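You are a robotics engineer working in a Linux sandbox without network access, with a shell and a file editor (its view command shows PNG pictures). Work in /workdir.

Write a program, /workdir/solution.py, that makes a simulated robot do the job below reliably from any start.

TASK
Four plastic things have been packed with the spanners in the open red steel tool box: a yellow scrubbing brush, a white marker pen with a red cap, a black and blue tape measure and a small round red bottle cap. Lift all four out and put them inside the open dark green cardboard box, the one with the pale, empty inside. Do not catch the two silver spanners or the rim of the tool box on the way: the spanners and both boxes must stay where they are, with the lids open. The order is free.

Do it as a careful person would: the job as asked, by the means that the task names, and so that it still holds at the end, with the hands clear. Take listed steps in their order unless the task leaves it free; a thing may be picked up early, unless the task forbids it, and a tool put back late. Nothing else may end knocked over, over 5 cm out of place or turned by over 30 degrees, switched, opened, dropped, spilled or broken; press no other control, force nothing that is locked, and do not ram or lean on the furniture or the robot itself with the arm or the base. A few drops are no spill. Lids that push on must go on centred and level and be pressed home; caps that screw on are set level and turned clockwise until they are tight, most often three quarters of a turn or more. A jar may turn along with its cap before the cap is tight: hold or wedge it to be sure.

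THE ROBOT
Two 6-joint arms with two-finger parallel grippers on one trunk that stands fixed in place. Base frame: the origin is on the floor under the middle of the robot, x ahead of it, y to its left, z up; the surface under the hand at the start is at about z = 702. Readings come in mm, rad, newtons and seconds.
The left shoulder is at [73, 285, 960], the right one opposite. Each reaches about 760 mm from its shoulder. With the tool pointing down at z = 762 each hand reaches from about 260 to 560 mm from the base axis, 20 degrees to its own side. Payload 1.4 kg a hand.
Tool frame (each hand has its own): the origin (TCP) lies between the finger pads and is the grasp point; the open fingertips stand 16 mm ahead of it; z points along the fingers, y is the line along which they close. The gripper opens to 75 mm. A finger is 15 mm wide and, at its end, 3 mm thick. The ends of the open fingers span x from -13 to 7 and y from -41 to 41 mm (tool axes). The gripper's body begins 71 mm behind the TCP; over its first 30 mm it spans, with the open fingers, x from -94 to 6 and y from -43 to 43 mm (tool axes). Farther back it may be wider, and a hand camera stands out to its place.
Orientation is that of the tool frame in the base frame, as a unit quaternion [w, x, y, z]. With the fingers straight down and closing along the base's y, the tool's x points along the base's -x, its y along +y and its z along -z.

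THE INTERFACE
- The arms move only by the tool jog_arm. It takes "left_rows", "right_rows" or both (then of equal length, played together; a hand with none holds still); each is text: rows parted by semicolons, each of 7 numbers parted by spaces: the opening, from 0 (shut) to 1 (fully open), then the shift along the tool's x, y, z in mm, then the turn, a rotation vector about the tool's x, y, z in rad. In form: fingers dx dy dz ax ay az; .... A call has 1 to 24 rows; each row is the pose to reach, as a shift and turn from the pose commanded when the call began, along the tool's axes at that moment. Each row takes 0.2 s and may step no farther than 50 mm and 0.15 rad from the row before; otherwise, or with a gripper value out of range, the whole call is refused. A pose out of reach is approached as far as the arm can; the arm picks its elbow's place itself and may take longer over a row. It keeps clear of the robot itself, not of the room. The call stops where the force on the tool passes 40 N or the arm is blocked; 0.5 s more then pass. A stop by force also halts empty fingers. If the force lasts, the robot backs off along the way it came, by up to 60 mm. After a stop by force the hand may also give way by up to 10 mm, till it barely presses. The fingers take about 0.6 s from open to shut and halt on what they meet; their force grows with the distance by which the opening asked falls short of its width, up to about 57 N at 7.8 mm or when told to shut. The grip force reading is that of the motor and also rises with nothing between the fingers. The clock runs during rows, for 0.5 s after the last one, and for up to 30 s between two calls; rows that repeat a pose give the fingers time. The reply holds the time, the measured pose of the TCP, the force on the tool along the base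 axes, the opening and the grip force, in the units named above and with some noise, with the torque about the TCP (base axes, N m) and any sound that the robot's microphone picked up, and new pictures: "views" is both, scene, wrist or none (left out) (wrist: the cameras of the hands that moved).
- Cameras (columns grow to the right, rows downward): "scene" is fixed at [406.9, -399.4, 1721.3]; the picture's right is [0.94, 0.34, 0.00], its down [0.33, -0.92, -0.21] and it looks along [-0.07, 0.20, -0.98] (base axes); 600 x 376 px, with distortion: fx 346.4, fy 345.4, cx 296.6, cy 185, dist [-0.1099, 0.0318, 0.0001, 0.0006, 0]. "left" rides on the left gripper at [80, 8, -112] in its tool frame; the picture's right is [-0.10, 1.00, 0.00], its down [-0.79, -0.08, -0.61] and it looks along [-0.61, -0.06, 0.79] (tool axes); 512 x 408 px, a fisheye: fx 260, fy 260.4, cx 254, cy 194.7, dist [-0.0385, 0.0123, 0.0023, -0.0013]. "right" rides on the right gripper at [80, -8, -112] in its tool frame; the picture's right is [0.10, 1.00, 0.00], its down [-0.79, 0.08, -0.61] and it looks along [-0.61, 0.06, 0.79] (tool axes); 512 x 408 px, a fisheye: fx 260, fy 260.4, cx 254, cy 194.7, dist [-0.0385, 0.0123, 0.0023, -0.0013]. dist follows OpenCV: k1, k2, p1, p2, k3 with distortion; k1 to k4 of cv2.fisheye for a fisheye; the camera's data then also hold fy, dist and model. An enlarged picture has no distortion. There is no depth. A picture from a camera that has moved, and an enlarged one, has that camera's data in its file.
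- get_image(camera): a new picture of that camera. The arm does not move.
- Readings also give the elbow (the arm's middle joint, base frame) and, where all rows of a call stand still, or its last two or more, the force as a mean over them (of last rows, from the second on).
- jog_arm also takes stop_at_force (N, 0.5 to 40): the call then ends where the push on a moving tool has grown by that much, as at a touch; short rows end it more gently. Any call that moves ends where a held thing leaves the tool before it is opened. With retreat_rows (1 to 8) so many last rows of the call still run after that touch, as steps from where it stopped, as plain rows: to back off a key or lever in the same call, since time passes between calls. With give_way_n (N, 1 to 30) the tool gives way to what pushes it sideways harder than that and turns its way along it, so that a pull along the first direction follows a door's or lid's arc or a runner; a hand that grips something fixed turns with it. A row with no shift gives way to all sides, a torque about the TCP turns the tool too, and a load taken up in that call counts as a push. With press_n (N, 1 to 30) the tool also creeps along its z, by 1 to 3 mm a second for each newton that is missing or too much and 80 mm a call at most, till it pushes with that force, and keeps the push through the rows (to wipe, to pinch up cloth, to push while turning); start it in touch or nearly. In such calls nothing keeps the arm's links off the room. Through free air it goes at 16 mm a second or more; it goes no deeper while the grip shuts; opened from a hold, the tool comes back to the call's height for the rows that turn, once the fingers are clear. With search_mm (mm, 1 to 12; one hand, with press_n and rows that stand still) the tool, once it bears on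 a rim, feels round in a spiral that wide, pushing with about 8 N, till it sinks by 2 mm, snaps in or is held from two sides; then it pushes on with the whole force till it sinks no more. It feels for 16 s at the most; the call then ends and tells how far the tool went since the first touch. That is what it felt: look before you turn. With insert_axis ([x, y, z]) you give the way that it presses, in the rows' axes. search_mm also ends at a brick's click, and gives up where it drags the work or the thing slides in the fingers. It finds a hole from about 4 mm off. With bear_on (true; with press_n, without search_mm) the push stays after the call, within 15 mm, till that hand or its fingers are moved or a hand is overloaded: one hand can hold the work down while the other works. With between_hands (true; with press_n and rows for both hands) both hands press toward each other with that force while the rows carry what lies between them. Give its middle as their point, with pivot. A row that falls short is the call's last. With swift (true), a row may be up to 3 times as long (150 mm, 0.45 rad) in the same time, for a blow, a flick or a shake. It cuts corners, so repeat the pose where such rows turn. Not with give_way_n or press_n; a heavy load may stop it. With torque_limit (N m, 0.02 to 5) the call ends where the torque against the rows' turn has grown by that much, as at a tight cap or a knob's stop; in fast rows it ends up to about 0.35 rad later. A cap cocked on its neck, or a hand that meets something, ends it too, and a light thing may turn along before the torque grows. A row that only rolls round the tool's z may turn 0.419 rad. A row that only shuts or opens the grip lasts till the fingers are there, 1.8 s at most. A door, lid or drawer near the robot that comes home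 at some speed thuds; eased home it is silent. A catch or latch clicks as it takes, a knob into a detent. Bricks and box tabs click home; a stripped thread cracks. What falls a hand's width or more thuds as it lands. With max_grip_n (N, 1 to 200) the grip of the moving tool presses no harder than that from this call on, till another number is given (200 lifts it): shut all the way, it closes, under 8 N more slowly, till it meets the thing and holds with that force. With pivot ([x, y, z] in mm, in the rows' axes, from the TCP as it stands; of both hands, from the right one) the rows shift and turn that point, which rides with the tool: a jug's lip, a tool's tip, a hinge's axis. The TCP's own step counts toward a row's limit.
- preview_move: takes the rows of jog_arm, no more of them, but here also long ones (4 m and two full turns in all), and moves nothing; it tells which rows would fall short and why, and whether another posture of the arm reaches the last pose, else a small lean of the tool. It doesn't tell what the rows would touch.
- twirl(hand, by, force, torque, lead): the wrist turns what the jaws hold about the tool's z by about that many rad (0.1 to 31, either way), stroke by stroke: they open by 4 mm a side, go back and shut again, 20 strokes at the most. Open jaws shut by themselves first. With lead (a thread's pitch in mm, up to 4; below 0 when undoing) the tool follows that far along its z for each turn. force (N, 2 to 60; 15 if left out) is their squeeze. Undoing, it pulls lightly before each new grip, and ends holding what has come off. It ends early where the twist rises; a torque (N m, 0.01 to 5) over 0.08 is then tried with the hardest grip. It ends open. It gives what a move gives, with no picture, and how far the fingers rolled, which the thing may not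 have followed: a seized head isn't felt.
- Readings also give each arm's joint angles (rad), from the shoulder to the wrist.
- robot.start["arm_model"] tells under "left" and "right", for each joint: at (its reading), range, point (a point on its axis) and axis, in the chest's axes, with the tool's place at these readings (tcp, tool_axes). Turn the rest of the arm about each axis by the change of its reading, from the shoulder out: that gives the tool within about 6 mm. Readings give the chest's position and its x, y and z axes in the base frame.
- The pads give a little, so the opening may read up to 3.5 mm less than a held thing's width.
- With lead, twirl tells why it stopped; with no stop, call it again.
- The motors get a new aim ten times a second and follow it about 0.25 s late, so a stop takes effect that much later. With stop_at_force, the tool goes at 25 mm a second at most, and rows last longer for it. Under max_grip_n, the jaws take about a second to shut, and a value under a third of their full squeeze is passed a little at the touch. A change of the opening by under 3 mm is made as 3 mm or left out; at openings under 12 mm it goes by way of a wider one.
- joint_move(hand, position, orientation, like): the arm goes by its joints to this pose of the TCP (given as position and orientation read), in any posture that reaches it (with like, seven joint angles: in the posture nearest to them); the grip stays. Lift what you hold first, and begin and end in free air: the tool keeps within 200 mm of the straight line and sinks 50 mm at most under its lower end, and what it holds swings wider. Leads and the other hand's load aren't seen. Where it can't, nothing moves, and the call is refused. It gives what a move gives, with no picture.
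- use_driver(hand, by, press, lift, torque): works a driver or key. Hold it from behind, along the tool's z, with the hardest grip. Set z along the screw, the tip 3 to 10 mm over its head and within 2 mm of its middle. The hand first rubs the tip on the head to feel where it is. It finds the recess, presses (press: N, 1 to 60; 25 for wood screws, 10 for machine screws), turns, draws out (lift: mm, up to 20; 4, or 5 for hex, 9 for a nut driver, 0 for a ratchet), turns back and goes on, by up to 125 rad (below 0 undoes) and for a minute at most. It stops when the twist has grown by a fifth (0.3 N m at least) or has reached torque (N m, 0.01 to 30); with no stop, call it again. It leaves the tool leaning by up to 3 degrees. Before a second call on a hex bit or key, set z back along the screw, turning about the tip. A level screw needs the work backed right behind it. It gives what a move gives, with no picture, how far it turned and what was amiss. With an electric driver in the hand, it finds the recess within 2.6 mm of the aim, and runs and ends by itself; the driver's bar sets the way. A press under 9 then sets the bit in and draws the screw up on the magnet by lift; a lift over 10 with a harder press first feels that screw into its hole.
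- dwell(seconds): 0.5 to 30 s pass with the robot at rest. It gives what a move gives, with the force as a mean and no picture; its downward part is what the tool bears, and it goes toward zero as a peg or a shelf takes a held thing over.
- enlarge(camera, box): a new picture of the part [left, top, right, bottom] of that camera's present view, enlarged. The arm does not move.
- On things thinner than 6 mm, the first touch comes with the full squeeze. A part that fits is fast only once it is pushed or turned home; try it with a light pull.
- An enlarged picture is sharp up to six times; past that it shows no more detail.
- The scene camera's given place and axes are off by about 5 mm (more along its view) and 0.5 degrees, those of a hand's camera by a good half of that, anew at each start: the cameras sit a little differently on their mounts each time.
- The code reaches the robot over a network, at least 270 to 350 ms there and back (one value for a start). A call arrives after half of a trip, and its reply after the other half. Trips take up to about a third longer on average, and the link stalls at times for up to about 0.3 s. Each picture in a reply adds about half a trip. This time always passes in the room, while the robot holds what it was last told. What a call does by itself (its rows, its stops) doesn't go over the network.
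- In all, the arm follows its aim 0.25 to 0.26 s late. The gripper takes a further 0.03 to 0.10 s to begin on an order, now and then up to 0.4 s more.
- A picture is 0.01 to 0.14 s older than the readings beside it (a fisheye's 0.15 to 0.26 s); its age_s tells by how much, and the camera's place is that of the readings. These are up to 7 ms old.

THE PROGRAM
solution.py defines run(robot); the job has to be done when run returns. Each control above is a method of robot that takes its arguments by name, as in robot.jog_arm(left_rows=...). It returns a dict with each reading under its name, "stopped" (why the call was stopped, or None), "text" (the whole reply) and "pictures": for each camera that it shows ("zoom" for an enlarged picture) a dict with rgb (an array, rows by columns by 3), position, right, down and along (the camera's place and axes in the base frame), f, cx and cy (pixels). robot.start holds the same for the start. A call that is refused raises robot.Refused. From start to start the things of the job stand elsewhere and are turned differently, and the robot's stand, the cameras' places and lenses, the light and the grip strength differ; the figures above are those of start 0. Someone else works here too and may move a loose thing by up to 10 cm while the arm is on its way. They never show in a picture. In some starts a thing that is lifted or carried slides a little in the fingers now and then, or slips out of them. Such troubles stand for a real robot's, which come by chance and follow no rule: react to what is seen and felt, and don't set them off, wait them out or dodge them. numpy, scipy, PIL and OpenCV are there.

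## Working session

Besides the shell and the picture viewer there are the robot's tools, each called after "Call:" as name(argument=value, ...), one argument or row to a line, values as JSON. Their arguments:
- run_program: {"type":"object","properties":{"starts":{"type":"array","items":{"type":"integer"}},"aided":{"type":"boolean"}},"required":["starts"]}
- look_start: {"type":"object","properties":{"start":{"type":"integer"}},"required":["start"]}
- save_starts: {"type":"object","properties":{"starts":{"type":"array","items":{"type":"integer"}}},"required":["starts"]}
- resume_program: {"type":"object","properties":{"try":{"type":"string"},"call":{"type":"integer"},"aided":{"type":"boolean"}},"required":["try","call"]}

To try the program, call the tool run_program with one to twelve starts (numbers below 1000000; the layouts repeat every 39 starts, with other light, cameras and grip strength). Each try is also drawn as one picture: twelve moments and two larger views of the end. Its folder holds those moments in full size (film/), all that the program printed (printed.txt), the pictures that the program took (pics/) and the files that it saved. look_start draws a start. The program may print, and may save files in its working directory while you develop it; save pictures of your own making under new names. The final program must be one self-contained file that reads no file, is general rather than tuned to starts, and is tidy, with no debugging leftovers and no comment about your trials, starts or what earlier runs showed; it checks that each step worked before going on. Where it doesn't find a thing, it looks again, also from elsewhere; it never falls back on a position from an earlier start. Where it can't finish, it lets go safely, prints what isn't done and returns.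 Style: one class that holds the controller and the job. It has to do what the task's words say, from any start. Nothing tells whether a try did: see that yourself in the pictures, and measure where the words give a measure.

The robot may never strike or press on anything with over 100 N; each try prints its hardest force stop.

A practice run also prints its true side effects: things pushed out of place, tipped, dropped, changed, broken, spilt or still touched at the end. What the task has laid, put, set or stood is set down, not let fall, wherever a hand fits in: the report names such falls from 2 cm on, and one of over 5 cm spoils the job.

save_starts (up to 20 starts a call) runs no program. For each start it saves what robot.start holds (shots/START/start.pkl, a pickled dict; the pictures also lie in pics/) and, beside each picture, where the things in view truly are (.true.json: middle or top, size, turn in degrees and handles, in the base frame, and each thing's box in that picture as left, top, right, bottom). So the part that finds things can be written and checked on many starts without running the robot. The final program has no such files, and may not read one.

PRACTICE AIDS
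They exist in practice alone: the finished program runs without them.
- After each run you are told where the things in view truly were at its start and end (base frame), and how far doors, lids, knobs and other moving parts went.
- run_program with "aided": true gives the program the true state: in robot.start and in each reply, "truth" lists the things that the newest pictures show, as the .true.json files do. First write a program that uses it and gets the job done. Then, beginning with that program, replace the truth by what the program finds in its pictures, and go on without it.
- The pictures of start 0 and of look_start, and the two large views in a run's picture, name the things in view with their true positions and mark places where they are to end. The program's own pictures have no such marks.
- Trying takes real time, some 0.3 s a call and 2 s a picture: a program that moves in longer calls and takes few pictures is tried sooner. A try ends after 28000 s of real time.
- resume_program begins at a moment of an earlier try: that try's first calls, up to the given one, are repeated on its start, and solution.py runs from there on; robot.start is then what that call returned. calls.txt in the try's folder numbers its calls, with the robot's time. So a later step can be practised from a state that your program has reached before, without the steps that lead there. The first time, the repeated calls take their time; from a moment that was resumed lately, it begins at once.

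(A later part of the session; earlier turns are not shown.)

```bash
cd /workdir && wc -l src/*.py dev/*.py && cat src/a_geom.py
```

```text
   373 src/a_geom.py
   369 src/b_see.py
   140 src/c_ctrl.py
   353 src/d_plan.py
   275 src/e_look.py
   134 src/f_act.py
    81 dev/base.py
     8 dev/build.py
    19 dev/cam.py
    53 dev/collect.py
    28 dev/fake.py
    60 dev/feas.py
    13 dev/feas2.py
     9 dev/hard.py
    29 dev/lib.py
    10 dev/mont.py
    24 dev/p1.py
    40 dev/p2.py
    38 dev/p3.py
    39 dev/reg0.py
    19 dev/rep.py
    18 dev/t_box.py
    11 dev/t_box2.py
    26 dev/t_clue.py
    30 dev/t_clue2.py
     7 dev/t_clue3.py
    14 dev/t_fing.py
    35 dev/t_fing2.py
    21 dev/t_fit.py
    34 dev/t_grasp.py
    23 dev/t_plan.py
    16 dev/t_reg.py
     8 dev/t_sheet.py
    20 dev/t_shift.py
     7 dev/t_show.py
    12 dev/t_start.py
    16 dev/t_trace.py
    35 dev/wire.py
    26 dev/wrap.py
  2473 total
"""Move the four plastic things from the red tool box into the green cardboard box.

The scene camera maps the bench. Each hand picture is matched against that map, which tells where the hand
truly is. Grasps, places and paths are chosen for the room they leave round the arm, and each step is checked.
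Units are mm and rad; poses are 4 x 4 matrices in the base frame.
"""
from itertools import product
from types import SimpleNamespace as Record

import cv2
import numpy as np
from scipy.optimize import least_squares
from scipy.spatial import ConvexHull
from scipy.spatial.transform import Rotation

cv2.ipp.setUseIPP(False)        # OpenCV's own template matching is far quicker on small pictures

DEG = np.pi / 180
BENCH, FLOOR = 702.0, 705.0     # heights of the bench and of the floor of either box
RANDOM = np.random.default_rng(0)


# ---------------------------------------------------------------------------------------------------- poses

def turn(axis, angle):
    angle = np.asarray(angle, float)
    i, j = (axis + 1) % 3, (axis + 2) % 3
    T = np.zeros(angle.shape + (4, 4))
    T[..., axis, axis] = T[..., 3, 3] = 1
    T[..., i, i] = T[..., j, j] = np.cos(angle)
    T[..., j, i] = np.sin(angle)
    T[..., i, j] = -T[..., j, i]
    return T


def shift(x=0.0, y=0.0, z=0.0):
    T = np.zeros(np.broadcast(x, y, z).shape + (4, 4)) + np.eye(4)
    T[..., 0, 3], T[..., 1, 3], T[..., 2, 3] = x, y, z
    return T


def planar(x, y, yaw, z=0.0):
    return shift(x, y, z) @ turn(2, yaw)


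def inverse(T):
    return np.linalg.inv(T)


def apply(T, points):
    return np.asarray(points)[..., :3] @ T[..., :3, :3].swapaxes(-1, -2) + T[..., None, :3, 3]


def twist_of(T):
    return np.r_[T[:3, 3], Rotation.from_matrix(T[:3, :3]).as_rotvec()]


def pose_of(twist):
    T = shift(*twist[:3])
    T[:3, :3] = cv2.Rodrigues(np.array(twist[3:], float))[0]
    return T


def yaw_of(T):
    return np.arctan2(T[..., 1, 0], T[..., 0, 0])


def grid(*axes):
    return np.array(list(product(*axes)), float).T


# ------------------------------------------------------------------------------------------------- the arms

HANDS = ('right', 'left')
SIDE = {'right': 1, 'left': -1}
LIMITS = np.array([[-2.4, 2.4], [-1.3, 2.0], [0.5, 3.0], [-1.53, 1.53], [0.4, 2.74], [-2.05, 2.05]])
LEVER = np.array([450.0, 450.0, 350.0, 250.0, 200.0, 130.0])    # how far the hand sweeps per rad of each joint
STIFFNESS = np.array([80.0, 80.0, 80.0, 10.0, 10.0, 10.0])      # N m per rad
PARKED = np.array([-1.2, -0.35, 1.75, 1.35, np.pi / 2, 0.0])
DOWN = turn(1, np.pi)
FLANGE = turn(1, np.pi / 2) @ shift(44, 0, 166.3)
FULL_OPENING = 75.0
TIP = 16.0


def other_than(hand):
    return HANDS[hand == 'right']


def link_poses(hand, q):
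    """Poses of upper arm, forearm, the two wrist links and the tool."""
    s, q = SIDE[hand], np.moveaxis(np.asarray(q, float), -1, 0)
    upper = shift(60, -300 * s, 960) @ turn(2, s * q[0]) @ shift(20) @ turn(1, q[1])
    fore = upper @ shift(z=264) @ turn(1, q[2] - np.pi / 2)
    wrist = fore @ shift(245, 0, 60) @ turn(1, q[3])
    knuckle = wrist @ shift(74) @ turn(2, s * (np.pi / 2 - q[4]))
    return upper, fore, wrist, knuckle, knuckle @ turn(0, s * q[5]) @ FLANGE


def tool_pose(hand, q):
    return link_poses(hand, q)[-1]


def joints_for(hand, T):
    """Elbow-up joint angles for tool poses; a pose beyond reach comes out with the elbow straight."""
    s = SIDE[hand]
    W = shift(-60, 300 * s, -960) @ T @ inverse(FLANGE)
    azimuth = np.arctan2(W[..., 1, 3], W[..., 0, 3])
    W = turn(2, -azimuth) @ W
    pitch = np.arctan2(-W[..., 2, 0], W[..., 0, 0])
    out, up = W[..., 0, 3] - 20 - 74 * np.cos(pitch), W[..., 2, 3] + 74 * np.sin(pitch)
    a, b = 264.0, np.hypot(245, 60)
    bend = np.arccos(np.clip((out ** 2 + up ** 2 - a * a - b * b) / (2 * a * b), -1, 1))
    shoulder = np.arctan2(out, up) - np.arctan2(b * np.sin(bend), a + b * np.cos(bend))
    elbow = bend + np.arctan2(60, 245)
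    return np.stack([s * azimuth, shoulder, elbow, pitch - shoulder - elbow + np.pi / 2,
                     np.pi / 2 - s * np.arcsin(np.clip(W[..., 1, 0], -1, 1)),
                     s * np.arctan2(-W[..., 1, 2], W[..., 1, 1])], -1)


def sag(hand, q):
    """How far one newton that hangs at the tool pulls each joint off its aim."""
    heights = tool_pose(hand, q + np.vstack([np.zeros(6), 1e-3 * np.eye(6)]))[:, 2, 3]
    return (heights[1:] - heights[0]) / STIFFNESS


def resample(path, step):
    """The same path through joint space, in even steps."""
    path = np.asarray(path, float)
    length = np.r_[0, np.cumsum(np.linalg.norm(np.diff(path, axis=0) * LEVER, axis=1))]
    at = np.linspace(0, length[-1], int(length[-1] / step) + 2)
    return np.stack([np.interp(at, length, column) for column in path.T], 1)


def beads(radius, *corners, gap=12.0):
    """Balls (x, y, z, radius) strung along a line through the corners."""
    corners = np.array(corners, float)
    points = [corners[:1]] + [np.linspace(a, b, int(np.linalg.norm(b - a) / gap + 1.9))[1:]
                              for a, b in zip(corners[:-1], corners[1:])]
    points = np.vstack(points)
    return np.c_[points, np.full(len(points), radius)]


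def hand_balls(hand, opening):
    """Fingertips, rest of the fingers, gripper body and camera as balls in the tool frame."""
    def both(*strings):
        balls = np.vstack(strings) + [0, opening / 2, 0, 0]
        return np.vstack([balls, balls * [1, -1, 1, 1]])
    tips = both(beads(1.5, (4.5, 8, -12), (4.5, 1.5, 14.5), (-4, 1.5, 14.5), (-26, 3, -12), gap=7),
                beads(1.5, (4.5, 1.5, 4), (4.5, 1.5, -8)))
    fingers = both(beads(3, (3, 9, -21), (3, 23, -52), (-91, 23, -53), (-62, 8, -41), (-35, 3, -21)),
                   beads(3, (3, 23, -63), (-91, 23, -63), gap=16), beads(3, (-20, 7, -20), (-22, 17, -42)),
                   beads(3, (3, 3, -22), (3, 3, -52)), beads(3, (-91, 3, -53), (-91, 12, -53)))
    rail = [(1, -38), (1, 38), (-89, 38), (-89, -38), (1, -38)]
    body = np.vstack([beads(5, *[(x, y, z) for x, y in rail], gap=16) for z in (-68, -81)]
                     + [beads(29, (-44, 0, -95), (-44, 0, -170), gap=15), beads(14, (-83, 0, -86), (-83, 0, -98))])
    y = -8 * SIDE[hand]
    return [tips, fingers, body, np.vstack([beads(7, (-12, 0, -122), (70, y, -122)), [[88, y, -122, 19]]])]


LINK_BALLS = [beads(44, (0, 0, 60), (0, 0, 264), gap=35),
              np.vstack([beads(37, (10, 0, 55), (215, 0, 60), gap=25), [[0, 0, 0, 52]]]),
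              np.array([[0, 0, 0, 44], [22, 0, 18, 42], [42, 0, 42, 36]], float),
              np.array([[0, 0, 10, 33], [0, 0, 28, 35], [0, 0, 46, 37]], float)]


# --------------------------------------------------------------------------------------- room between things

FAR = 60.0      # gaps wider than this are all alike


def solid(T, low, high, pad=0.0, tag='', round_=False):
    """A block (or upright cylinder) that spans low to high in the frame T, thickened by pad."""
    low, high = np.array(low, float), np.array(high, float)
    return Record(frame=inverse(T @ shift(*(low + high) / 2)), half=(high - low) / 2, pad=pad, tag=tag, round=round_)


def gaps(groups, solids):
    """Gap of each group of balls, given as (poses, balls), to each solid: an array of poses x groups x solids."""
    frames = np.array([s.frame for s in solids], np.float32)
    half = np.array([s.half for s in solids], np.float32)
    pad = np.array([s.pad for s in solids], np.float32)
    round_ = np.array([s.round for s in solids])
    result = np.full((len(groups[0][0]), len(groups), len(solids)), FAR, np.float32)
    for g, (poses, balls) in enumerate(groups):
        poses, balls = poses.astype(np.float32), balls.astype(np.float32)
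        middle = np.append((balls[:, :3].min(0) + balls[:, :3].max(0)) / 2, np.float32(1))
        span = (np.linalg.norm(balls[:, :3] - middle[:3], axis=1) + balls[:, 3]).max()
        rough = ((poses @ middle) @ frames[:, :3].reshape(-1, 4).T).reshape(len(poses), -1, 3)
        rough = np.maximum(np.abs(rough) - half, 0)
        near = np.argwhere(np.einsum('psi,psi->ps', rough, rough) < (span + pad + FAR) ** 2)
        columns = np.vstack([balls[:, :3].T, np.ones(len(balls), np.float32)])
        for p, s in (near[i:i + 1500].T for i in range(0, len(near), 1500)):
            d = np.abs((frames[s, :3] @ poses[p]).reshape(-1, 4) @ columns).reshape(len(p), 3, -1)
            discs = round_[s]
            if discs.any():
                d[discs, 0], d[discs, 1] = np.hypot(d[discs, 0], d[discs, 1]), 0
            d -= half[s][:, :, None]
            inside = np.minimum(d.max(1), 0)
            np.maximum(d, 0, out=d)
            distance = np.sqrt(np.einsum('pik,pik->pk', d, d)) + inside - balls[:, 3]
            result[p, g, s] = np.minimum(distance.min(1) - pad[s], FAR)
    return result


def risk(gap, scale=15.0):
    """Cost of a gap: about 1 at the given scale, rising fast below it."""
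    floor = scale / 4
    return (scale / np.maximum(gap, floor)) ** 2 - (scale / FAR) ** 2 + 4 * np.maximum(floor - gap, 0)


# ---------------------------------------------------------------------------------- shapes of boxes and things

STEEL_HALF, STEEL_RIM = (192.5, 121.5), 778.0
STEEL_LID = shift(0, 124, STEEL_RIM) @ turn(0, -100 * DEG)      # the lid lies along -y of this frame
CARD_HALF, CARD_RIM = (111.0, 76.0), 773.0
CARD_LID = shift(0, 76, 775) @ turn(0, -150 * DEG)


def walls(T, half, low, high, thick, tag, middle=0.0):
    x, y = half
    T = T @ shift(y=middle)
    return [solid(T, (*a, low), (*b, high), tag=tag) for a, b in (
        ((-x, -y), (thick[0] - x, y)), ((x - thick[0], -y), (x, y)),
        ((-x, -y), (x, thick[1] - y)), ((-x, y - thick[1]), (x, y)))]


def steel_solids(T):
    lid = T @ STEEL_LID
    return (walls(T, STEEL_HALF, BENCH, STEEL_RIM, (4, 4), 'steel')
            + walls(lid, (194, 124), 0, 26, (5, 5), 'steel', -123)
            + [solid(lid, (-194, -247, 22), (194, 1, 27), tag='steel'),
               solid(lid, (-75, -140, 27), (75, -105, 65), tag='steel')]
            + [solid(lid, (x - 22, -257, 0), (x + 22, -247, 24), tag='steel') for x in (-140, 140)]
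            + [solid(T, (x - 16, -135, 740), (x + 16, -122, 795), tag='steel') for x in (-140, 140)])


def card_solids(T):
    lid = T @ CARD_LID
    ears = [lid @ shift(s * 111, -153) @ turn(2, s * 15 * DEG) @ shift(s * 23) for s in (-1, 1)]
    return (walls(T, CARD_HALF, BENCH, CARD_RIM, (5, 2), 'card')
            + [solid(lid, (-112, -154, -1), (112, 0, 2), tag='card lid'),
               solid(lid, (-112, -155, -66), (112, -152, 0), tag='card lid')]
            + [solid(ear, (-23, -3, -62), (23, 3, -8), tag='card lid') for ear in ears])


TRUNK = [solid(shift(), (-60, -415, 825), (172, 415, 893), tag='trunk'),
         solid(shift(), (-35, -35, 893), (35, 35, 1700), tag='trunk', round_=True)]


def arm_solids(hand, q):
    upper, fore, _, _, tool = link_poses(hand, q)
    return [solid(upper, (0, 0, 0), (0, 0, 264), 50), solid(fore, (0, 0, 50), (265, 0, 50), 50),
            solid(tool, (-85, -50, -250), (0, 50, 0), 20), solid(tool, (0, 0, -122), (90, 0, -122), 25)]


def hand_solids(tool, opening):
    """What the hand hides from its own camera."""
    solids = [solid(tool, (-94, -66, -200), (7, 66, -58))]
    for side, (z0, z1, back, thick) in product((-1, 1), (
            (4, 16, -14, 5), (-8, 4, -23, 8), (-20, -8, -34, 12), (-32, -20, -50, 16), (-45, -32, -70, 21),
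            (-60, -45, -94, 27))):
        y = sorted((side * (opening / 2 - 1), side * (opening / 2 + thick)))
        solids.append(solid(tool, (back, y[0], z0), (7, y[1], z1)))
    return solids


def loop(a, b, count=16):
    angle = np.arange(count) * 2 * np.pi / count
    return np.c_[a * np.cos(angle), b * np.sin(angle)]


def prism(outline, axis, *levels):
    """The outline repeated at these levels along the axis."""
    return np.vstack([np.insert(np.asarray(outline, float), axis, level, 1) for level in levels])


def rim(*corners):
    return beads(0, *[(x, y, 0) for x, y in corners + corners[:1]], gap=15)[:-1, :2]


def hold(point, axis, width, rolls=(0,), cost=0.0, skews=(0,), flat=True):
    """Where the pads go, along which line they close, and by how much the tool may be rolled or skewed off it."""
    return Record(point=np.array([point], float), axis=np.array(axis, float), width=width, rolls=rolls, cost=cost,
                  skews=skews, flat=flat)


def spanner(length, head):
    x = length / 2 - head / 2
    return Record(parts=[(1, prism(rim((-x, -5), (x, -5), (x, 5), (-x, 5)), 2, 2, 5)),
                         (0.4, prism(loop(head * 0.35, head * 0.35, 8) - [x + head * 0.15, 0], 2, 0, 7)),
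                         (0.6, prism(loop(head / 2, head / 2, 8) + [x, 0], 2, 0, 7))],
                  clues=('white',), rests=[shift()], blocks=[(0, 1), (2,)])


BRUSH_BLOCK = rim((-81, -17), (-75, -23), (45, -31.5), (58, -26), (78, -8), (81.5, 0), (78, 8), (58, 26), (45, 31.5),
                  (-75, 23), (-81, 17))
TAPE_SIDE = rim((-35, 0), (35, 0), (36, 30), (31, 48), (24, 61), (13, 65), (0, 66), (-13, 64), (-24, 56), (-32, 44),
                (-36, 28))
LYING = [turn(0, 90 * DEG), turn(0, -90 * DEG)]

# parts: convex pieces, each with a tone for each clue; blocks: which parts share a collision block; rests: ways to lie still
SHAPES = {
    'tape measure': Record(
        clues=('dark',), parts=[(1, prism(TAPE_SIDE, 1, -15, 15))],
        blocks=[(0,)], rests=[shift()] + LYING, force=45, weight=1.5, yaw_step=45,
        holds=[hold((x, 0, 45), (0, 1, 0), 32, (-8, 0, 8), abs(x) / 25, (-24, -12, 0, 12, 24)) for x in (-13, 0, 13)]
        + [hold((0, 0, 33), (0, 0, 1), 66, cost=1)]),
    'marker pen': Record(
        clues=('white', 'red'),
        parts=[((1, 0), prism(loop(8.4, 8.4, 8), 0, *np.linspace(-60, 18, 6))),
               ((0, 1), prism(loop(9.2, 9.2, 8), 0, *np.linspace(20, 67.5, 4))),
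               ((0, 1), prism(loop(7.5, 7.5, 8), 0, -67.5, -61))],
        blocks=[(0, 1, 2)], rests=[shift()], force=30, weight=0.2, yaw_step=180,
        holds=[hold((x, 0, 0), (0, 1, 0), 16.5, (-12, -6, 0, 6, 12), abs(x) / 30, (-12, 0, 12), False)
               for x in (-45, -25, -3, 35)]),
    'bottle cap': Record(
        clues=('red',), parts=[(1, prism(loop(20, 20), 2, -11, 11))],
        blocks=[(0,)], rests=[shift(), LYING[0]], force=18, weight=0.1, yaw_step=15,
        holds=[hold((0, 0, 0), (np.cos(a), np.sin(a), 0), 40, (-8, 0, 8)) for a in np.arange(12) * 15 * DEG]
        + [hold((0, 0, 0), (0, 0, 1), 22)]),
    'brush': Record(
        clues=('yellow',),
        parts=[(0, prism(BRUSH_BLOCK * 0.9, 2, 0, 12)), (1, prism(BRUSH_BLOCK, 2, 24, 37)),
               (1, np.vstack([prism(loop(13, 9.5, 8) + [0, 74], 0, *np.linspace(-52, 33, 5)),
                                     prism(loop(9, 12, 6) - [62, 0], 2, 66), prism(loop(9, 12, 6) + [46, 0], 2, 62)])),
               (1, prism(loop(9, 12, 6) - [63, 0], 2, 38, 66)),
               (1, prism(loop(9, 12, 6) + [50, 0], 2, 38, 62))],
        blocks=[(0, 1), (2, 3, 4)], rests=[shift(), turn(0, 112 * DEG), turn(0, -112 * DEG)], force=50, weight=1.0, yaw_step=180,
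        holds=[hold((3, 0, 73), (0, 1, 0), 26, (-45, -33, -22, -11, 0, 11, 22, 33, 45), 0, (-10, 0, 10), False),
               hold((0, 0, 74), (0, 0, 1), 20, (-20, 0, 20), 1, flat=False)]),
    'long spanner': spanner(174, 30),
    'short spanner': spanner(141, 23),
    'bottle': Record(
        clues=('ruddy', 'dark'),
        parts=[((1, 0), np.vstack([prism(loop(36, 36), 2, 0, 135), prism(loop(18, 18), 2, 172)])),
               ((0, 3), prism(loop(19, 19), 2, 174, 194))], blocks=[(0, 1)], rests=[shift()]),
}
TO_MOVE = ('marker pen', 'tape measure', 'bottle cap', 'brush')     # the tall brush would bar the way if it came sooner
TO_FIND = ('brush', 'tape measure', 'marker pen', 'bottle cap', 'long spanner', 'short spanner')
ROUND = ('bottle cap', 'bottle')


def corners_of(name):
    return np.vstack([points for _, points in SHAPES[name].parts])


def balls_of(name, T):
    points = apply(T, corners_of(name))
    return np.c_[points, np.ones(len(points))]


def filling_of(name):
    """Balls on and inside the thing, so that it can't straddle another unnoticed."""
    points = np.vstack([part + np.array(inward) * (part.mean(0) - part) for _, part in SHAPES[name].parts
                        for inward in (0, (0, 1, 0), (0.5, 0, 0.5), (0.2, 0.5, 0))])
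    points = np.unique(points.round(), axis=0)
    return np.c_[points, np.ones(len(points))]


def thing_solids(name, T, tag=None):
    shape = SHAPES[name]
    clouds = [np.vstack([shape.parts[i][1] for i in block]) for block in shape.blocks]
    return [solid(T, c.min(0), c.max(0), tag=tag or name, round_=name in ROUND) for c in clouds]


def level_of(name, T):
    return apply(T, corners_of(name))[..., 2].min(-1)


def set_down(name, T, level):
    """The poses T, raised or lowered until the thing rests on that level."""
    return shift(z=level - level_of(name, T)) @ T
```

```bash
cd /workdir && cat src/b_see.py
```

```text
# ------------------------------------------------------------------------------------------------- pictures

def view_of(picture):
    pose = shift(*picture['position'])
    pose[:3, :3] = Rotation.from_matrix(np.transpose([picture[k] for k in ('right', 'down', 'along')])).as_matrix()
    return Record(rgb=np.asarray(picture['rgb'], np.float32), pose=pose, lens=picture)


def pixels(view, points):
    """Where the points show in the picture; those that the lens can't see come out far off it."""
    x, y, z = np.moveaxis((points - view.pose[:3, 3]) @ view.pose[:3, :3], -1, 0)
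    lens, k = view.lens, view.lens.get('dist')
    radius = np.hypot(x, y) + 1e-9
    angle = np.arctan2(radius, z)
    if lens.get('model') == 'fisheye':
        scale = angle * np.polyval([*k[::-1], 1], angle ** 2) / radius
        u, v = x * scale, y * scale
    else:
        u, v = x / np.maximum(z, 1), y / np.maximum(z, 1)
        if k is not None:
            r2 = u * u + v * v
            scale = np.polyval([k[4], k[1], k[0], 1], r2) + 2 * k[2] * v + 2 * k[3] * u
            u, v = u * scale + k[3] * r2, v * scale + k[2] * r2
    uv = np.stack([lens['cx'] + lens['f'] * u, lens['cy'] + lens.get('fy', lens['f']) * v], -1)
    return np.where(angle[..., None] < 1.03, uv, -99).astype(np.float32)


def framed(view, uv, margin=2):
    return ((uv > margin) & (uv < np.array(view.lens['rgb'].shape[1::-1]) - 1 - margin)).all(-1)


def lookup(image, uv):
    return cv2.remap(image, np.asarray(uv, np.float32), None, cv2.INTER_LINEAR)


def blur(image, sigma):
    return cv2.GaussianBlur(image, (0, 0), sigma)


def hidden(eye, points, solids, margin=0.0):
    """Which of the points lie behind or in a solid, seen from the eye."""
    rays = (points - eye).reshape(-1, 3).T.astype(np.float32)
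    result = np.zeros(rays.shape[1], bool)
    for s in solids:
        start, half = apply(s.frame, [eye]).T.astype(np.float32), np.float32(s.half + s.pad + margin)[:, None]
        if (np.abs(start) < half).all():
            continue
        rate = 1 / (s.frame[:3, :3].astype(np.float32) @ rays + 1e-6)
        a, b = (-half - start) * rate, (half - start) * rate
        result |= np.maximum(np.minimum(a, b).max(0), 0) < np.minimum(np.maximum(a, b).min(0), 1)
    return result.reshape(points.shape[:-1])


def in_sight(view, points, solids):
    return framed(view, pixels(view, points)) & ~hidden(view.pose[:3, 3], points, solids)


def climb(score, guesses, spread, rounds=12, count=96):
    """Random search from the guesses with shrinking steps: the best parameters and their score."""
    guesses = np.atleast_2d(np.array(guesses, float))
    values = score(guesses)
    for i in range(rounds):
        best = np.argsort(-values)[:max(12 - i, 3)]
        trials = guesses[np.resize(best, count)] + RANDOM.normal(size=(count, len(spread))) * spread * 0.75 ** i
        guesses, values = np.vstack([guesses[best], trials]), np.r_[values[best], score(trials)]
    return guesses[values.argmax()], values.max()


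def sheet_of(view, frame, half, step, blockers=()):
    """The picture as it falls on the plane z = 0 of the frame, and which of it is in plain sight."""
    x, y = np.meshgrid(np.arange(-half[0], half[0], step), np.arange(-half[1], half[1], step))
    points = apply(frame, np.stack([x, y, 0 * x], -1))
    eye, uv = view.pose[:3, 3], pixels(view, points)
    shrink = step * view.lens['f'] / np.linalg.norm(eye - frame[:3, 3])
    seen = framed(view, uv) & (lookup(view.rgb, uv).max(-1) > 3)
    covered = np.float32(hidden(eye, points[::2, ::2], blockers, 1.5))
    seen &= cv2.resize(covered, x.shape[::-1]) < 0.3
    return Record(rgb=lookup(blur(view.rgb, max(0.4 * shrink, 0.5)), uv), seen=np.float32(seen), points=points,
                  frame=frame, half=np.array(half), step=step, eye=apply(inverse(frame), [eye])[0], clues={})


def onto(sheet, poses, points):
    """Where the points of a model fall on the sheet, as columns and rows."""
    p = apply(inverse(sheet.frame) @ poses, points) - sheet.eye
    return (sheet.eye[:2] + p[..., :2] * sheet.eye[2] / np.maximum(-p[..., 2:], 12) + sheet.half) / sheet.step


# ----------------------------------------------------------------------- clues: what each pixel looks like

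def local_mean(sheet, image, reach):
    return blur(image * sheet.seen, reach / sheet.step) / (blur(sheet.seen, reach / sheet.step) + 1e-4)


def clue(sheet, kind):
    """From -1 to 1 for each pixel of the sheet: does it look like this kind of surface? 0 where it is hidden."""
    def usual(image, percent):
        return np.percentile(image[sheet.seen >= sheet.seen.max()][::7], percent)

    if kind not in sheet.clues:
        r, g, b = np.moveaxis(np.log(sheet.rgb + 4), -1, 0)
        if kind == 'ruddy':
            value = (r - g - 0.27) * 6
        elif kind == 'relief':
            value = (g - local_mean(sheet, g, 2.5 * sheet.step + 2)) * 8
        elif kind == 'crease':
            value = (blur(g, 0.6) - blur(g, 1.6)) * 25
        elif kind == 'plain':
            grain = np.abs(g - local_mean(sheet, g, 1.2 * sheet.step))
            value = np.minimum(1 - local_mean(sheet, np.minimum(grain / (usual(grain, 50) + 1e-4), 3), 4),
                               np.minimum((0.3 - np.abs(r - b)) * 8, (g - usual(g, 50) + 0.8) * 3))
        elif kind == 'yellow':
            value = (g - b - 0.6 * (r - g) - 0.3) * 6
        elif kind == 'white':
            value = np.minimum(np.minimum(0.36 - r + g, 0.4 - g + b) * 6, (g - usual(r, 50) + 0.4) * 5)
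        elif kind == 'dark':
            gloom = usual(r, 70) - r
            value = np.minimum((0.38 - r + g + 0.8 * (b - g) + 0.45 * np.clip(gloom - 0.7, 0, 1)) * 6, (gloom - 0.35) * 5)
            value = np.maximum(value, (b - r - 0.15) * 5)
        else:       # red plastic is a cooler and brighter red than the paint of the tool box
            tint = 0.6 * (r - g) + b - g
            glow = np.clip(r - local_mean(sheet, r, 30), -0.3, 0.6)
            value = 18 * (tint - max(usual(tint, 80), 0.2)) - 1.7 + 2.2 * glow + 9 * np.maximum(glow - 0.25, 0)
            value = np.minimum(value, (r - g - 0.27) * 6)
        sheet.clues[kind] = np.float32(np.clip(value, -1, 1)) * sheet.seen
    return sheet.clues[kind]


# -------------------------------------------------------------------------------- fitting models to a sheet

def paint(shape, spots, corner, size):
    """The model's tones on a canvas. A part with four corners is a face that shows from one side only."""
    canvas = np.zeros((size[1], size[0], len(shape.clues)), np.float32)
    spots, first = np.int32((spots - corner) * 16), 0
    for tone, points in shape.parts:
        spot, first = spots[first:first + len(points)], first + len(points)
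        if len(spot) > 4 or cv2.contourArea(spot, True) > 0:
            cv2.fillConvexPoly(canvas, cv2.convexHull(spot), tone, shift=4)
    return canvas


def scorer(sheet, shape):
    """A function that tells for each pose how well the model's tones agree with the clues (in square mm)."""
    clues = np.dstack([clue(sheet, kind) for kind in shape.clues])
    corners, size = np.vstack([points for _, points in shape.parts]), np.array(sheet.seen.shape[::-1])

    def score(poses):
        spots = onto(sheet, poses, corners)
        low, high = np.clip(spots.min(1), 0, size - 1).astype(int), np.clip(spots.max(1) + 2, 1, size).astype(int)
        return sheet.step ** 2 * np.array([np.vdot(paint(shape, s, a, b - a), clues[a[1]:b[1], a[0]:b[0]])
                                           for s, a, b in zip(spots, low, high)])
    return score


def search(sheet, shape, rest, yaw_step, cell, reach):
    """Poses (x, y, yaw in the sheet's frame) worth trying for the model, which stands at rest in that frame."""
    clues = np.dstack([clue(sheet, kind) for kind in shape.clues])
    corners = np.vstack([points for _, points in shape.parts])
    n, pad = int(cell / sheet.step / 2), int(reach / sheet.step)
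    padded = np.pad(clues, ((pad, pad + 2 * n), (pad, pad + 2 * n), (0, 0)))
    found = []
    for row, column in product(*[range(n, size + n - 1, 2 * n) for size in sheet.seen.shape]):
        window = padded[row - n:row + n + 2 * pad, column - n:column + n + 2 * pad]
        if (window > 0).sum() < 10:
            continue
        middle = np.array([column, row])
        for yaw in np.arange(0, 360, yaw_step) * DEG:
            T = sheet.frame @ planar(*(middle * sheet.step - sheet.half), yaw) @ rest
            spots = onto(sheet, T, corners)
            low = np.clip(spots.min(0) - middle, -pad, pad - 2).astype(int) + pad
            high = np.clip(spots.max(0) - middle + 2, 1 - pad, pad).astype(int) + pad
            canvas = paint(shape, spots, middle - pad + low, high - low)
            part = window[low[1]:high[1] + 2 * n, low[0]:high[0] + 2 * n]
            _, value, _, at = cv2.minMaxLoc(cv2.matchTemplate(part, canvas, cv2.TM_CCORR))
            found.append((value, *((middle - n + at) * sheet.step - sheet.half), yaw))
    return np.array(sorted(found, reverse=True)[:40]).reshape(-1, 4)[:, 1:]


def slide(sheet, shape, T, spread, guesses=((0, 0, 0),), rest=np.eye(4), rounds=10):
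    """The best fitting pose that a level shift and turn of T gives, and its score."""
    score = scorer(sheet, shape)
    size = np.abs(np.vstack([points for _, points in shape.parts])[:, :2]).max()
    level = planar(*T[:2, 3], yaw_of(sheet.frame), T[2, 3])

    def poses(p):
        return level @ planar(*p.T) @ inverse(level) @ T @ rest

    best, value = climb(lambda p: score(poses(p)), guesses, spread * np.array([1, 1, 1.3 / size]), rounds, 48)
    return poses(best), value


def face(T, tone, back, x, y):
    """A flat face that looks along the z of T, and its other side."""
    corners = apply(T, [(x[0], y[0], 0), (x[1], y[0], 0), (x[1], y[1], 0), (x[0], y[1], 0)])
    return [(tone, corners)] + ([(back, corners[::-1])] if back else [])


def block(T, low, high):
    return apply(T, grid(*zip(low, high)).T)


def judge(sheet, shape, T):
    """Which share of the model is in sight, and how well its worst clue agrees there (-1 to 1)."""
    spots = onto(sheet, T, np.vstack([points for _, points in shape.parts]))
    low = np.clip(spots.min(0), -1000, 1000)
    whole = np.abs(paint(shape, spots, low, np.clip(spots.max(0) - low + 2, 1, 1000).astype(int))).sum((0, 1))
    canvas = paint(shape, spots, 0, sheet.seen.shape[::-1])
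    shown = (np.abs(canvas) * sheet.seen[..., None]).sum((0, 1))
    agreed = np.array([np.vdot(canvas[..., i], clue(sheet, kind)) for i, kind in enumerate(shape.clues)])
    return (shown / (whole + 1)).min(), (agreed / (shown + 1)).min()


def coarser(sheet, factor, kinds):
    def shrink(a):
        return cv2.resize(a, None, fx=1 / factor, fy=1 / factor, interpolation=cv2.INTER_AREA)
    return Record(**{**vars(sheet), 'step': sheet.step * factor, 'seen': shrink(sheet.seen),
                     'half': sheet.half - sheet.step * (factor - 1) / 2,
                     'clues': {kind: shrink(clue(sheet, kind)) for kind in kinds}})


def hunt(sheet, name, level):
    """Where the thing lies on that level, in any of the ways in which it can lie; None if it doesn't show."""
    shape, found = SHAPES[name], [(0, 0, None)]
    rough = coarser(sheet, max(int(3.5 / sheet.step), 1), shape.clues)
    around = shift(*np.ptp(corners_of(name), axis=0)[:2, None] * [[0.5, -0.5, 0, 0], [0, 0, 0.6, -0.6]])
    for i, rest in enumerate(shape.rests):
        rest = set_down(name, rest, level - sheet.frame[2, 3])
        guesses = search(rough, shape, rest, 360 if name in ROUND and not i else 15, max(sheet.eye[2] / 4, 70), 150)
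        if len(guesses):
            T, value = slide(sheet, shape, slide(sheet, shape, sheet.frame, 3, guesses, rest)[0], 2)
            shown, agreed = judge(sheet, shape, T)
            beside = scorer(sheet, shape)(planar(*T[:2, 3], yaw_of(T)) @ around @ inverse(planar(*T[:2, 3], yaw_of(T))) @ T)
            if agreed > 0.35 and shown * agreed > 0.33 and beside.max() < 0.7 * value:
                found.append((value * (0.85 if i else 1), i, T))
    return max(found)[2]


def recheck(view, name, T, blockers, least=0.12):
    """The thing's pose T as the view bears it out or puts it right; None if the thing is plainly not there."""
    shape, corners = SHAPES[name], apply(T, corners_of(name))
    middle = (corners.min(0) + corners.max(0)) / 2
    sheet = sheet_of(view, shift(*middle), np.ptp(corners[:, :2], axis=0) / 2 + 60, 1.0, blockers)
    shown, before = judge(sheet, shape, T)
    if shown < 0.35 or sheet.eye[2] < 30:
        return T
    fitted = slide(sheet, shape, T, 3)[0]
    agreed = judge(sheet, shape, fitted)[1]
    DEBUG('recheck', name, shown, before, agreed, (fitted - T)[:2, 3])
    if max(agreed, before) < least:
        return None
    return fitted if agreed > max(before + 0.12, 0.45) else T


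def shell(half, rim, thick, inner, floor, outer):
    """An open box as seen from above: its inner walls, its floor and those outer walls that face the eye."""
    (x, y), (dx, dy) = half, thick
    return (face(shift(z=rim), inner, None, (-x, x), (-y, y))
            + face(shift(z=FLOOR), floor, None, (dx - x, x - dx), (dy - y, y - dy))
            + [part for i, (a, b) in enumerate(((x, y), (y, x)) * 2) for part in
               face(turn(2, i * np.pi / 2) @ shift(y=-b) @ turn(0, np.pi / 2), outer, None, (-a, a), (BENCH, rim))])


def strip(tone, T, low, high):
    return [(tone, block(T, low, high))]


# ------------------------------------------------------------------------------- matching a view to the map

def matches(old, new, size, reach):
    """Points of the ground on the old sheet, and where the same pattern lies on the new one."""
    def pattern(sheet):
        red = np.log(sheet.rgb[..., 0] + 10)
        return np.clip(local_mean(sheet, red, 0.7 * sheet.step) - local_mean(sheet, red, 4 * sheet.step),
                       -0.15, 0.15) * sheet.seen
    a, b = pattern(old), np.pad(pattern(new), reach)
    usable = cv2.blur(old.seen * new.seen, (2 * size + 1,) * 2, borderType=cv2.BORDER_CONSTANT) > 0.6
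    usable[:size] = usable[-size:] = usable[:, :size] = usable[:, -size:] = False
    places, pairs = np.argwhere(usable[::5, ::5]) * 5, []
    for y, x in places[RANDOM.permutation(len(places))[:500]]:
        fit = cv2.matchTemplate(b[y - size:y + size + 2 * reach + 1, x - size:x + size + 2 * reach + 1],
                                a[y - size:y + size + 1, x - size:x + size + 1], cv2.TM_CCOEFF_NORMED)
        _, top, _, (i, j) = cv2.minMaxLoc(fit)
        if top > 0.5 and 0 < i < 2 * reach and 0 < j < 2 * reach:
            before, after = fit[[j, j - 1], [i - 1, i]], fit[[j, j + 1], [i + 1, i]]
            offset = np.array([i, j]) - reach + 0.5 * (after - before) / (2 * top - after - before + 1e-6)
            pairs.append((old.points[y, x], old.points[y, x] + old.frame[:3, :2] @ offset * old.step))
    return np.array(pairs).reshape(-1, 2, 3).transpose(1, 0, 2)


# ---------------------------------------------------------------------------------------------- fitting edges

def edges(*lines, gap=5.0):
    """Points along the lines, each paired with a point a little farther on."""
    strings = [beads(0, *line, gap=gap)[:, :3] for line in lines]
    return np.stack([np.vstack([s[:-1] for s in strings]), np.vstack([s[1:] for s in strings])])


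def oblong(x, y, z):
    return [(-x, -y, z), (x, -y, z), (x, y, z), (-x, y, z), (-x, -y, z)]


def trace(view, model, T, blockers, spread):
    """The pose near T at which the model's edges lie on edges of the picture, and the share that does.
    spread: how far to look along x, y, z and in turn (as a shift at the model's rim)."""
    model = model[:, in_sight(view, apply(T, model.mean(0) * [0.96, 0.96, 1]), blockers)]
    if model.shape[1] < 12:
        return T, 0.0
    shade = blur(np.log(view.rgb + 12), 0.8)
    gy, gx = np.gradient(shade, axis=(0, 1))
    tensor = np.dstack([(a * b).mean(-1) for a, b in ((gx, gx), (gx, gy), (gy, gy))])
    scale = view.lens['f'] / np.linalg.norm(apply(T, model[0]) - view.pose[:3, 3], axis=1).mean()
    spread = np.array(spread) / [1, 1, 1, np.abs(model[..., :2]).max()]
    x, y = np.moveaxis(np.diff(pixels(view, apply(T, model.swapaxes(0, 1))), axis=1)[:, 0], -1, 0)
    across = np.stack([y * y, -2 * x * y, x * x], -1) / (x * x + y * y + 1e-6)[:, None]

    def poses(p):
        return T @ planar(p[..., 0], p[..., 1], p[..., 3], p[..., 2])

    def strength(p):
        energy = lookup(smooth, pixels(view, apply(poses(p), model.mean(0))))
        crossing = (energy * across).sum(-1)
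        lead = np.sqrt(np.maximum(crossing, 0)) - np.sqrt(np.maximum(energy[..., 0] + energy[..., 2] - crossing, 0))
        return lead / (np.abs(lead) + 0.025)

    best = RANDOM.uniform(-1, 1, (400, 4)) * spread
    for width in (0.25, 0.1):
        smooth = blur(tensor, max(width * spread[0] * scale, 1))
        best = climb(lambda p: strength(p).mean(1), best, spread * 1.5 * width, 10)[0]
    return poses(best), (strength(best[None]) > 0.2).mean()


FINGER_LINES = ([(6, 37.5, 16), (6, 40.3, 16), (6, 43.1, 0), (6, 45.5, -12), (6, 53.2, -30), (6, 61.2, -49.5),
                 (6, 61.2, -62.5), (-40, 61.2, -62.5)], [(-37.9, 37.5, -32), (-25.3, 37.5, -12), (-8.6, 37.5, 12)])
FINGER_EDGES = edges(*[np.array(line) * [1, side, 1] for line in FINGER_LINES for side in (-1, 1)], gap=3)
GREEN = (-1.5, 0, 0)

# Each box: tones to find it by, edges to fit it by, and how coarse and how wide the search for it is
BOXES = {
    'steel': Record(
        half=STEEL_HALF, solids=steel_solids, clues=('ruddy', 'relief'), coarse=4, reach=520,
        parts=(shell(STEEL_HALF, STEEL_RIM, (2, 2), (1, -1), (1, 0), (1, -1))
               + strip((1, -1), STEEL_LID, (-194, -247, 0), (194, -2, 26))
               + strip((-1, 3), shift(), (-185, 122.5, 777), (185, 125.5, 779))),
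        edges=edges(oblong(191.5, 120.5, STEEL_RIM), oblong(190, 119, FLOOR + 1), gap=8),
        frame=block(shift(), (-215, -145, BENCH), (215, 145, STEEL_RIM))),
    'card': Record(
        half=CARD_HALF, solids=card_solids, clues=('relief', 'plain', 'crease'), coarse=2, reach=330,
        parts=(shell(CARD_HALF, CARD_RIM, (4, 1.5), (-0.7, 0.1, 0), (0, 0.2, 0), GREEN)
               + [part for low, high in (((-111, -76), (111, -75)), ((-111, 75), (111, 76)),
                                         ((-111, -76), (-109, 76)), ((109, -76), (111, 76)))
                  for part in strip((-0.7, 0, -2), shift(), (*low, CARD_RIM - 1), (*high, CARD_RIM))]
               + face(CARD_LID @ turn(1, np.pi), (0.7, 0.2, 0), GREEN, (-111, 111), (-153, -1))
               + face(CARD_LID @ shift(y=-153) @ turn(0, np.pi / 2), GREEN, (0, 0, 0), (-145, 145), (-64, 0))),
        edges=edges(oblong(110.5, 75.5, CARD_RIM), oblong(105.5, 73, FLOOR + 1),
                    apply(CARD_LID, [(-111, 0, -1.5), (-111, -153, -1.5), (111, -153, -1.5), (111, 0, -1.5)])),
        frame=block(shift(), (-150, -115, BENCH), (150, 220, CARD_RIM))),
}


def bench_sheet(scene, blockers, level=CARD_RIM):
    """All of the bench that the arms can reach."""
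    return sheet_of(scene, shift(560, -80, level), (460, 690), 3.0, blockers)


def find_box(sheet, box):
    rest = shift(z=-sheet.frame[2, 3])
    guesses = search(coarser(sheet, box.coarse, box.clues), box, rest, 8, 230, box.reach)
    return slide(sheet, box, sheet.frame, 5, guesses, rest)[0] if len(guesses) else None
```

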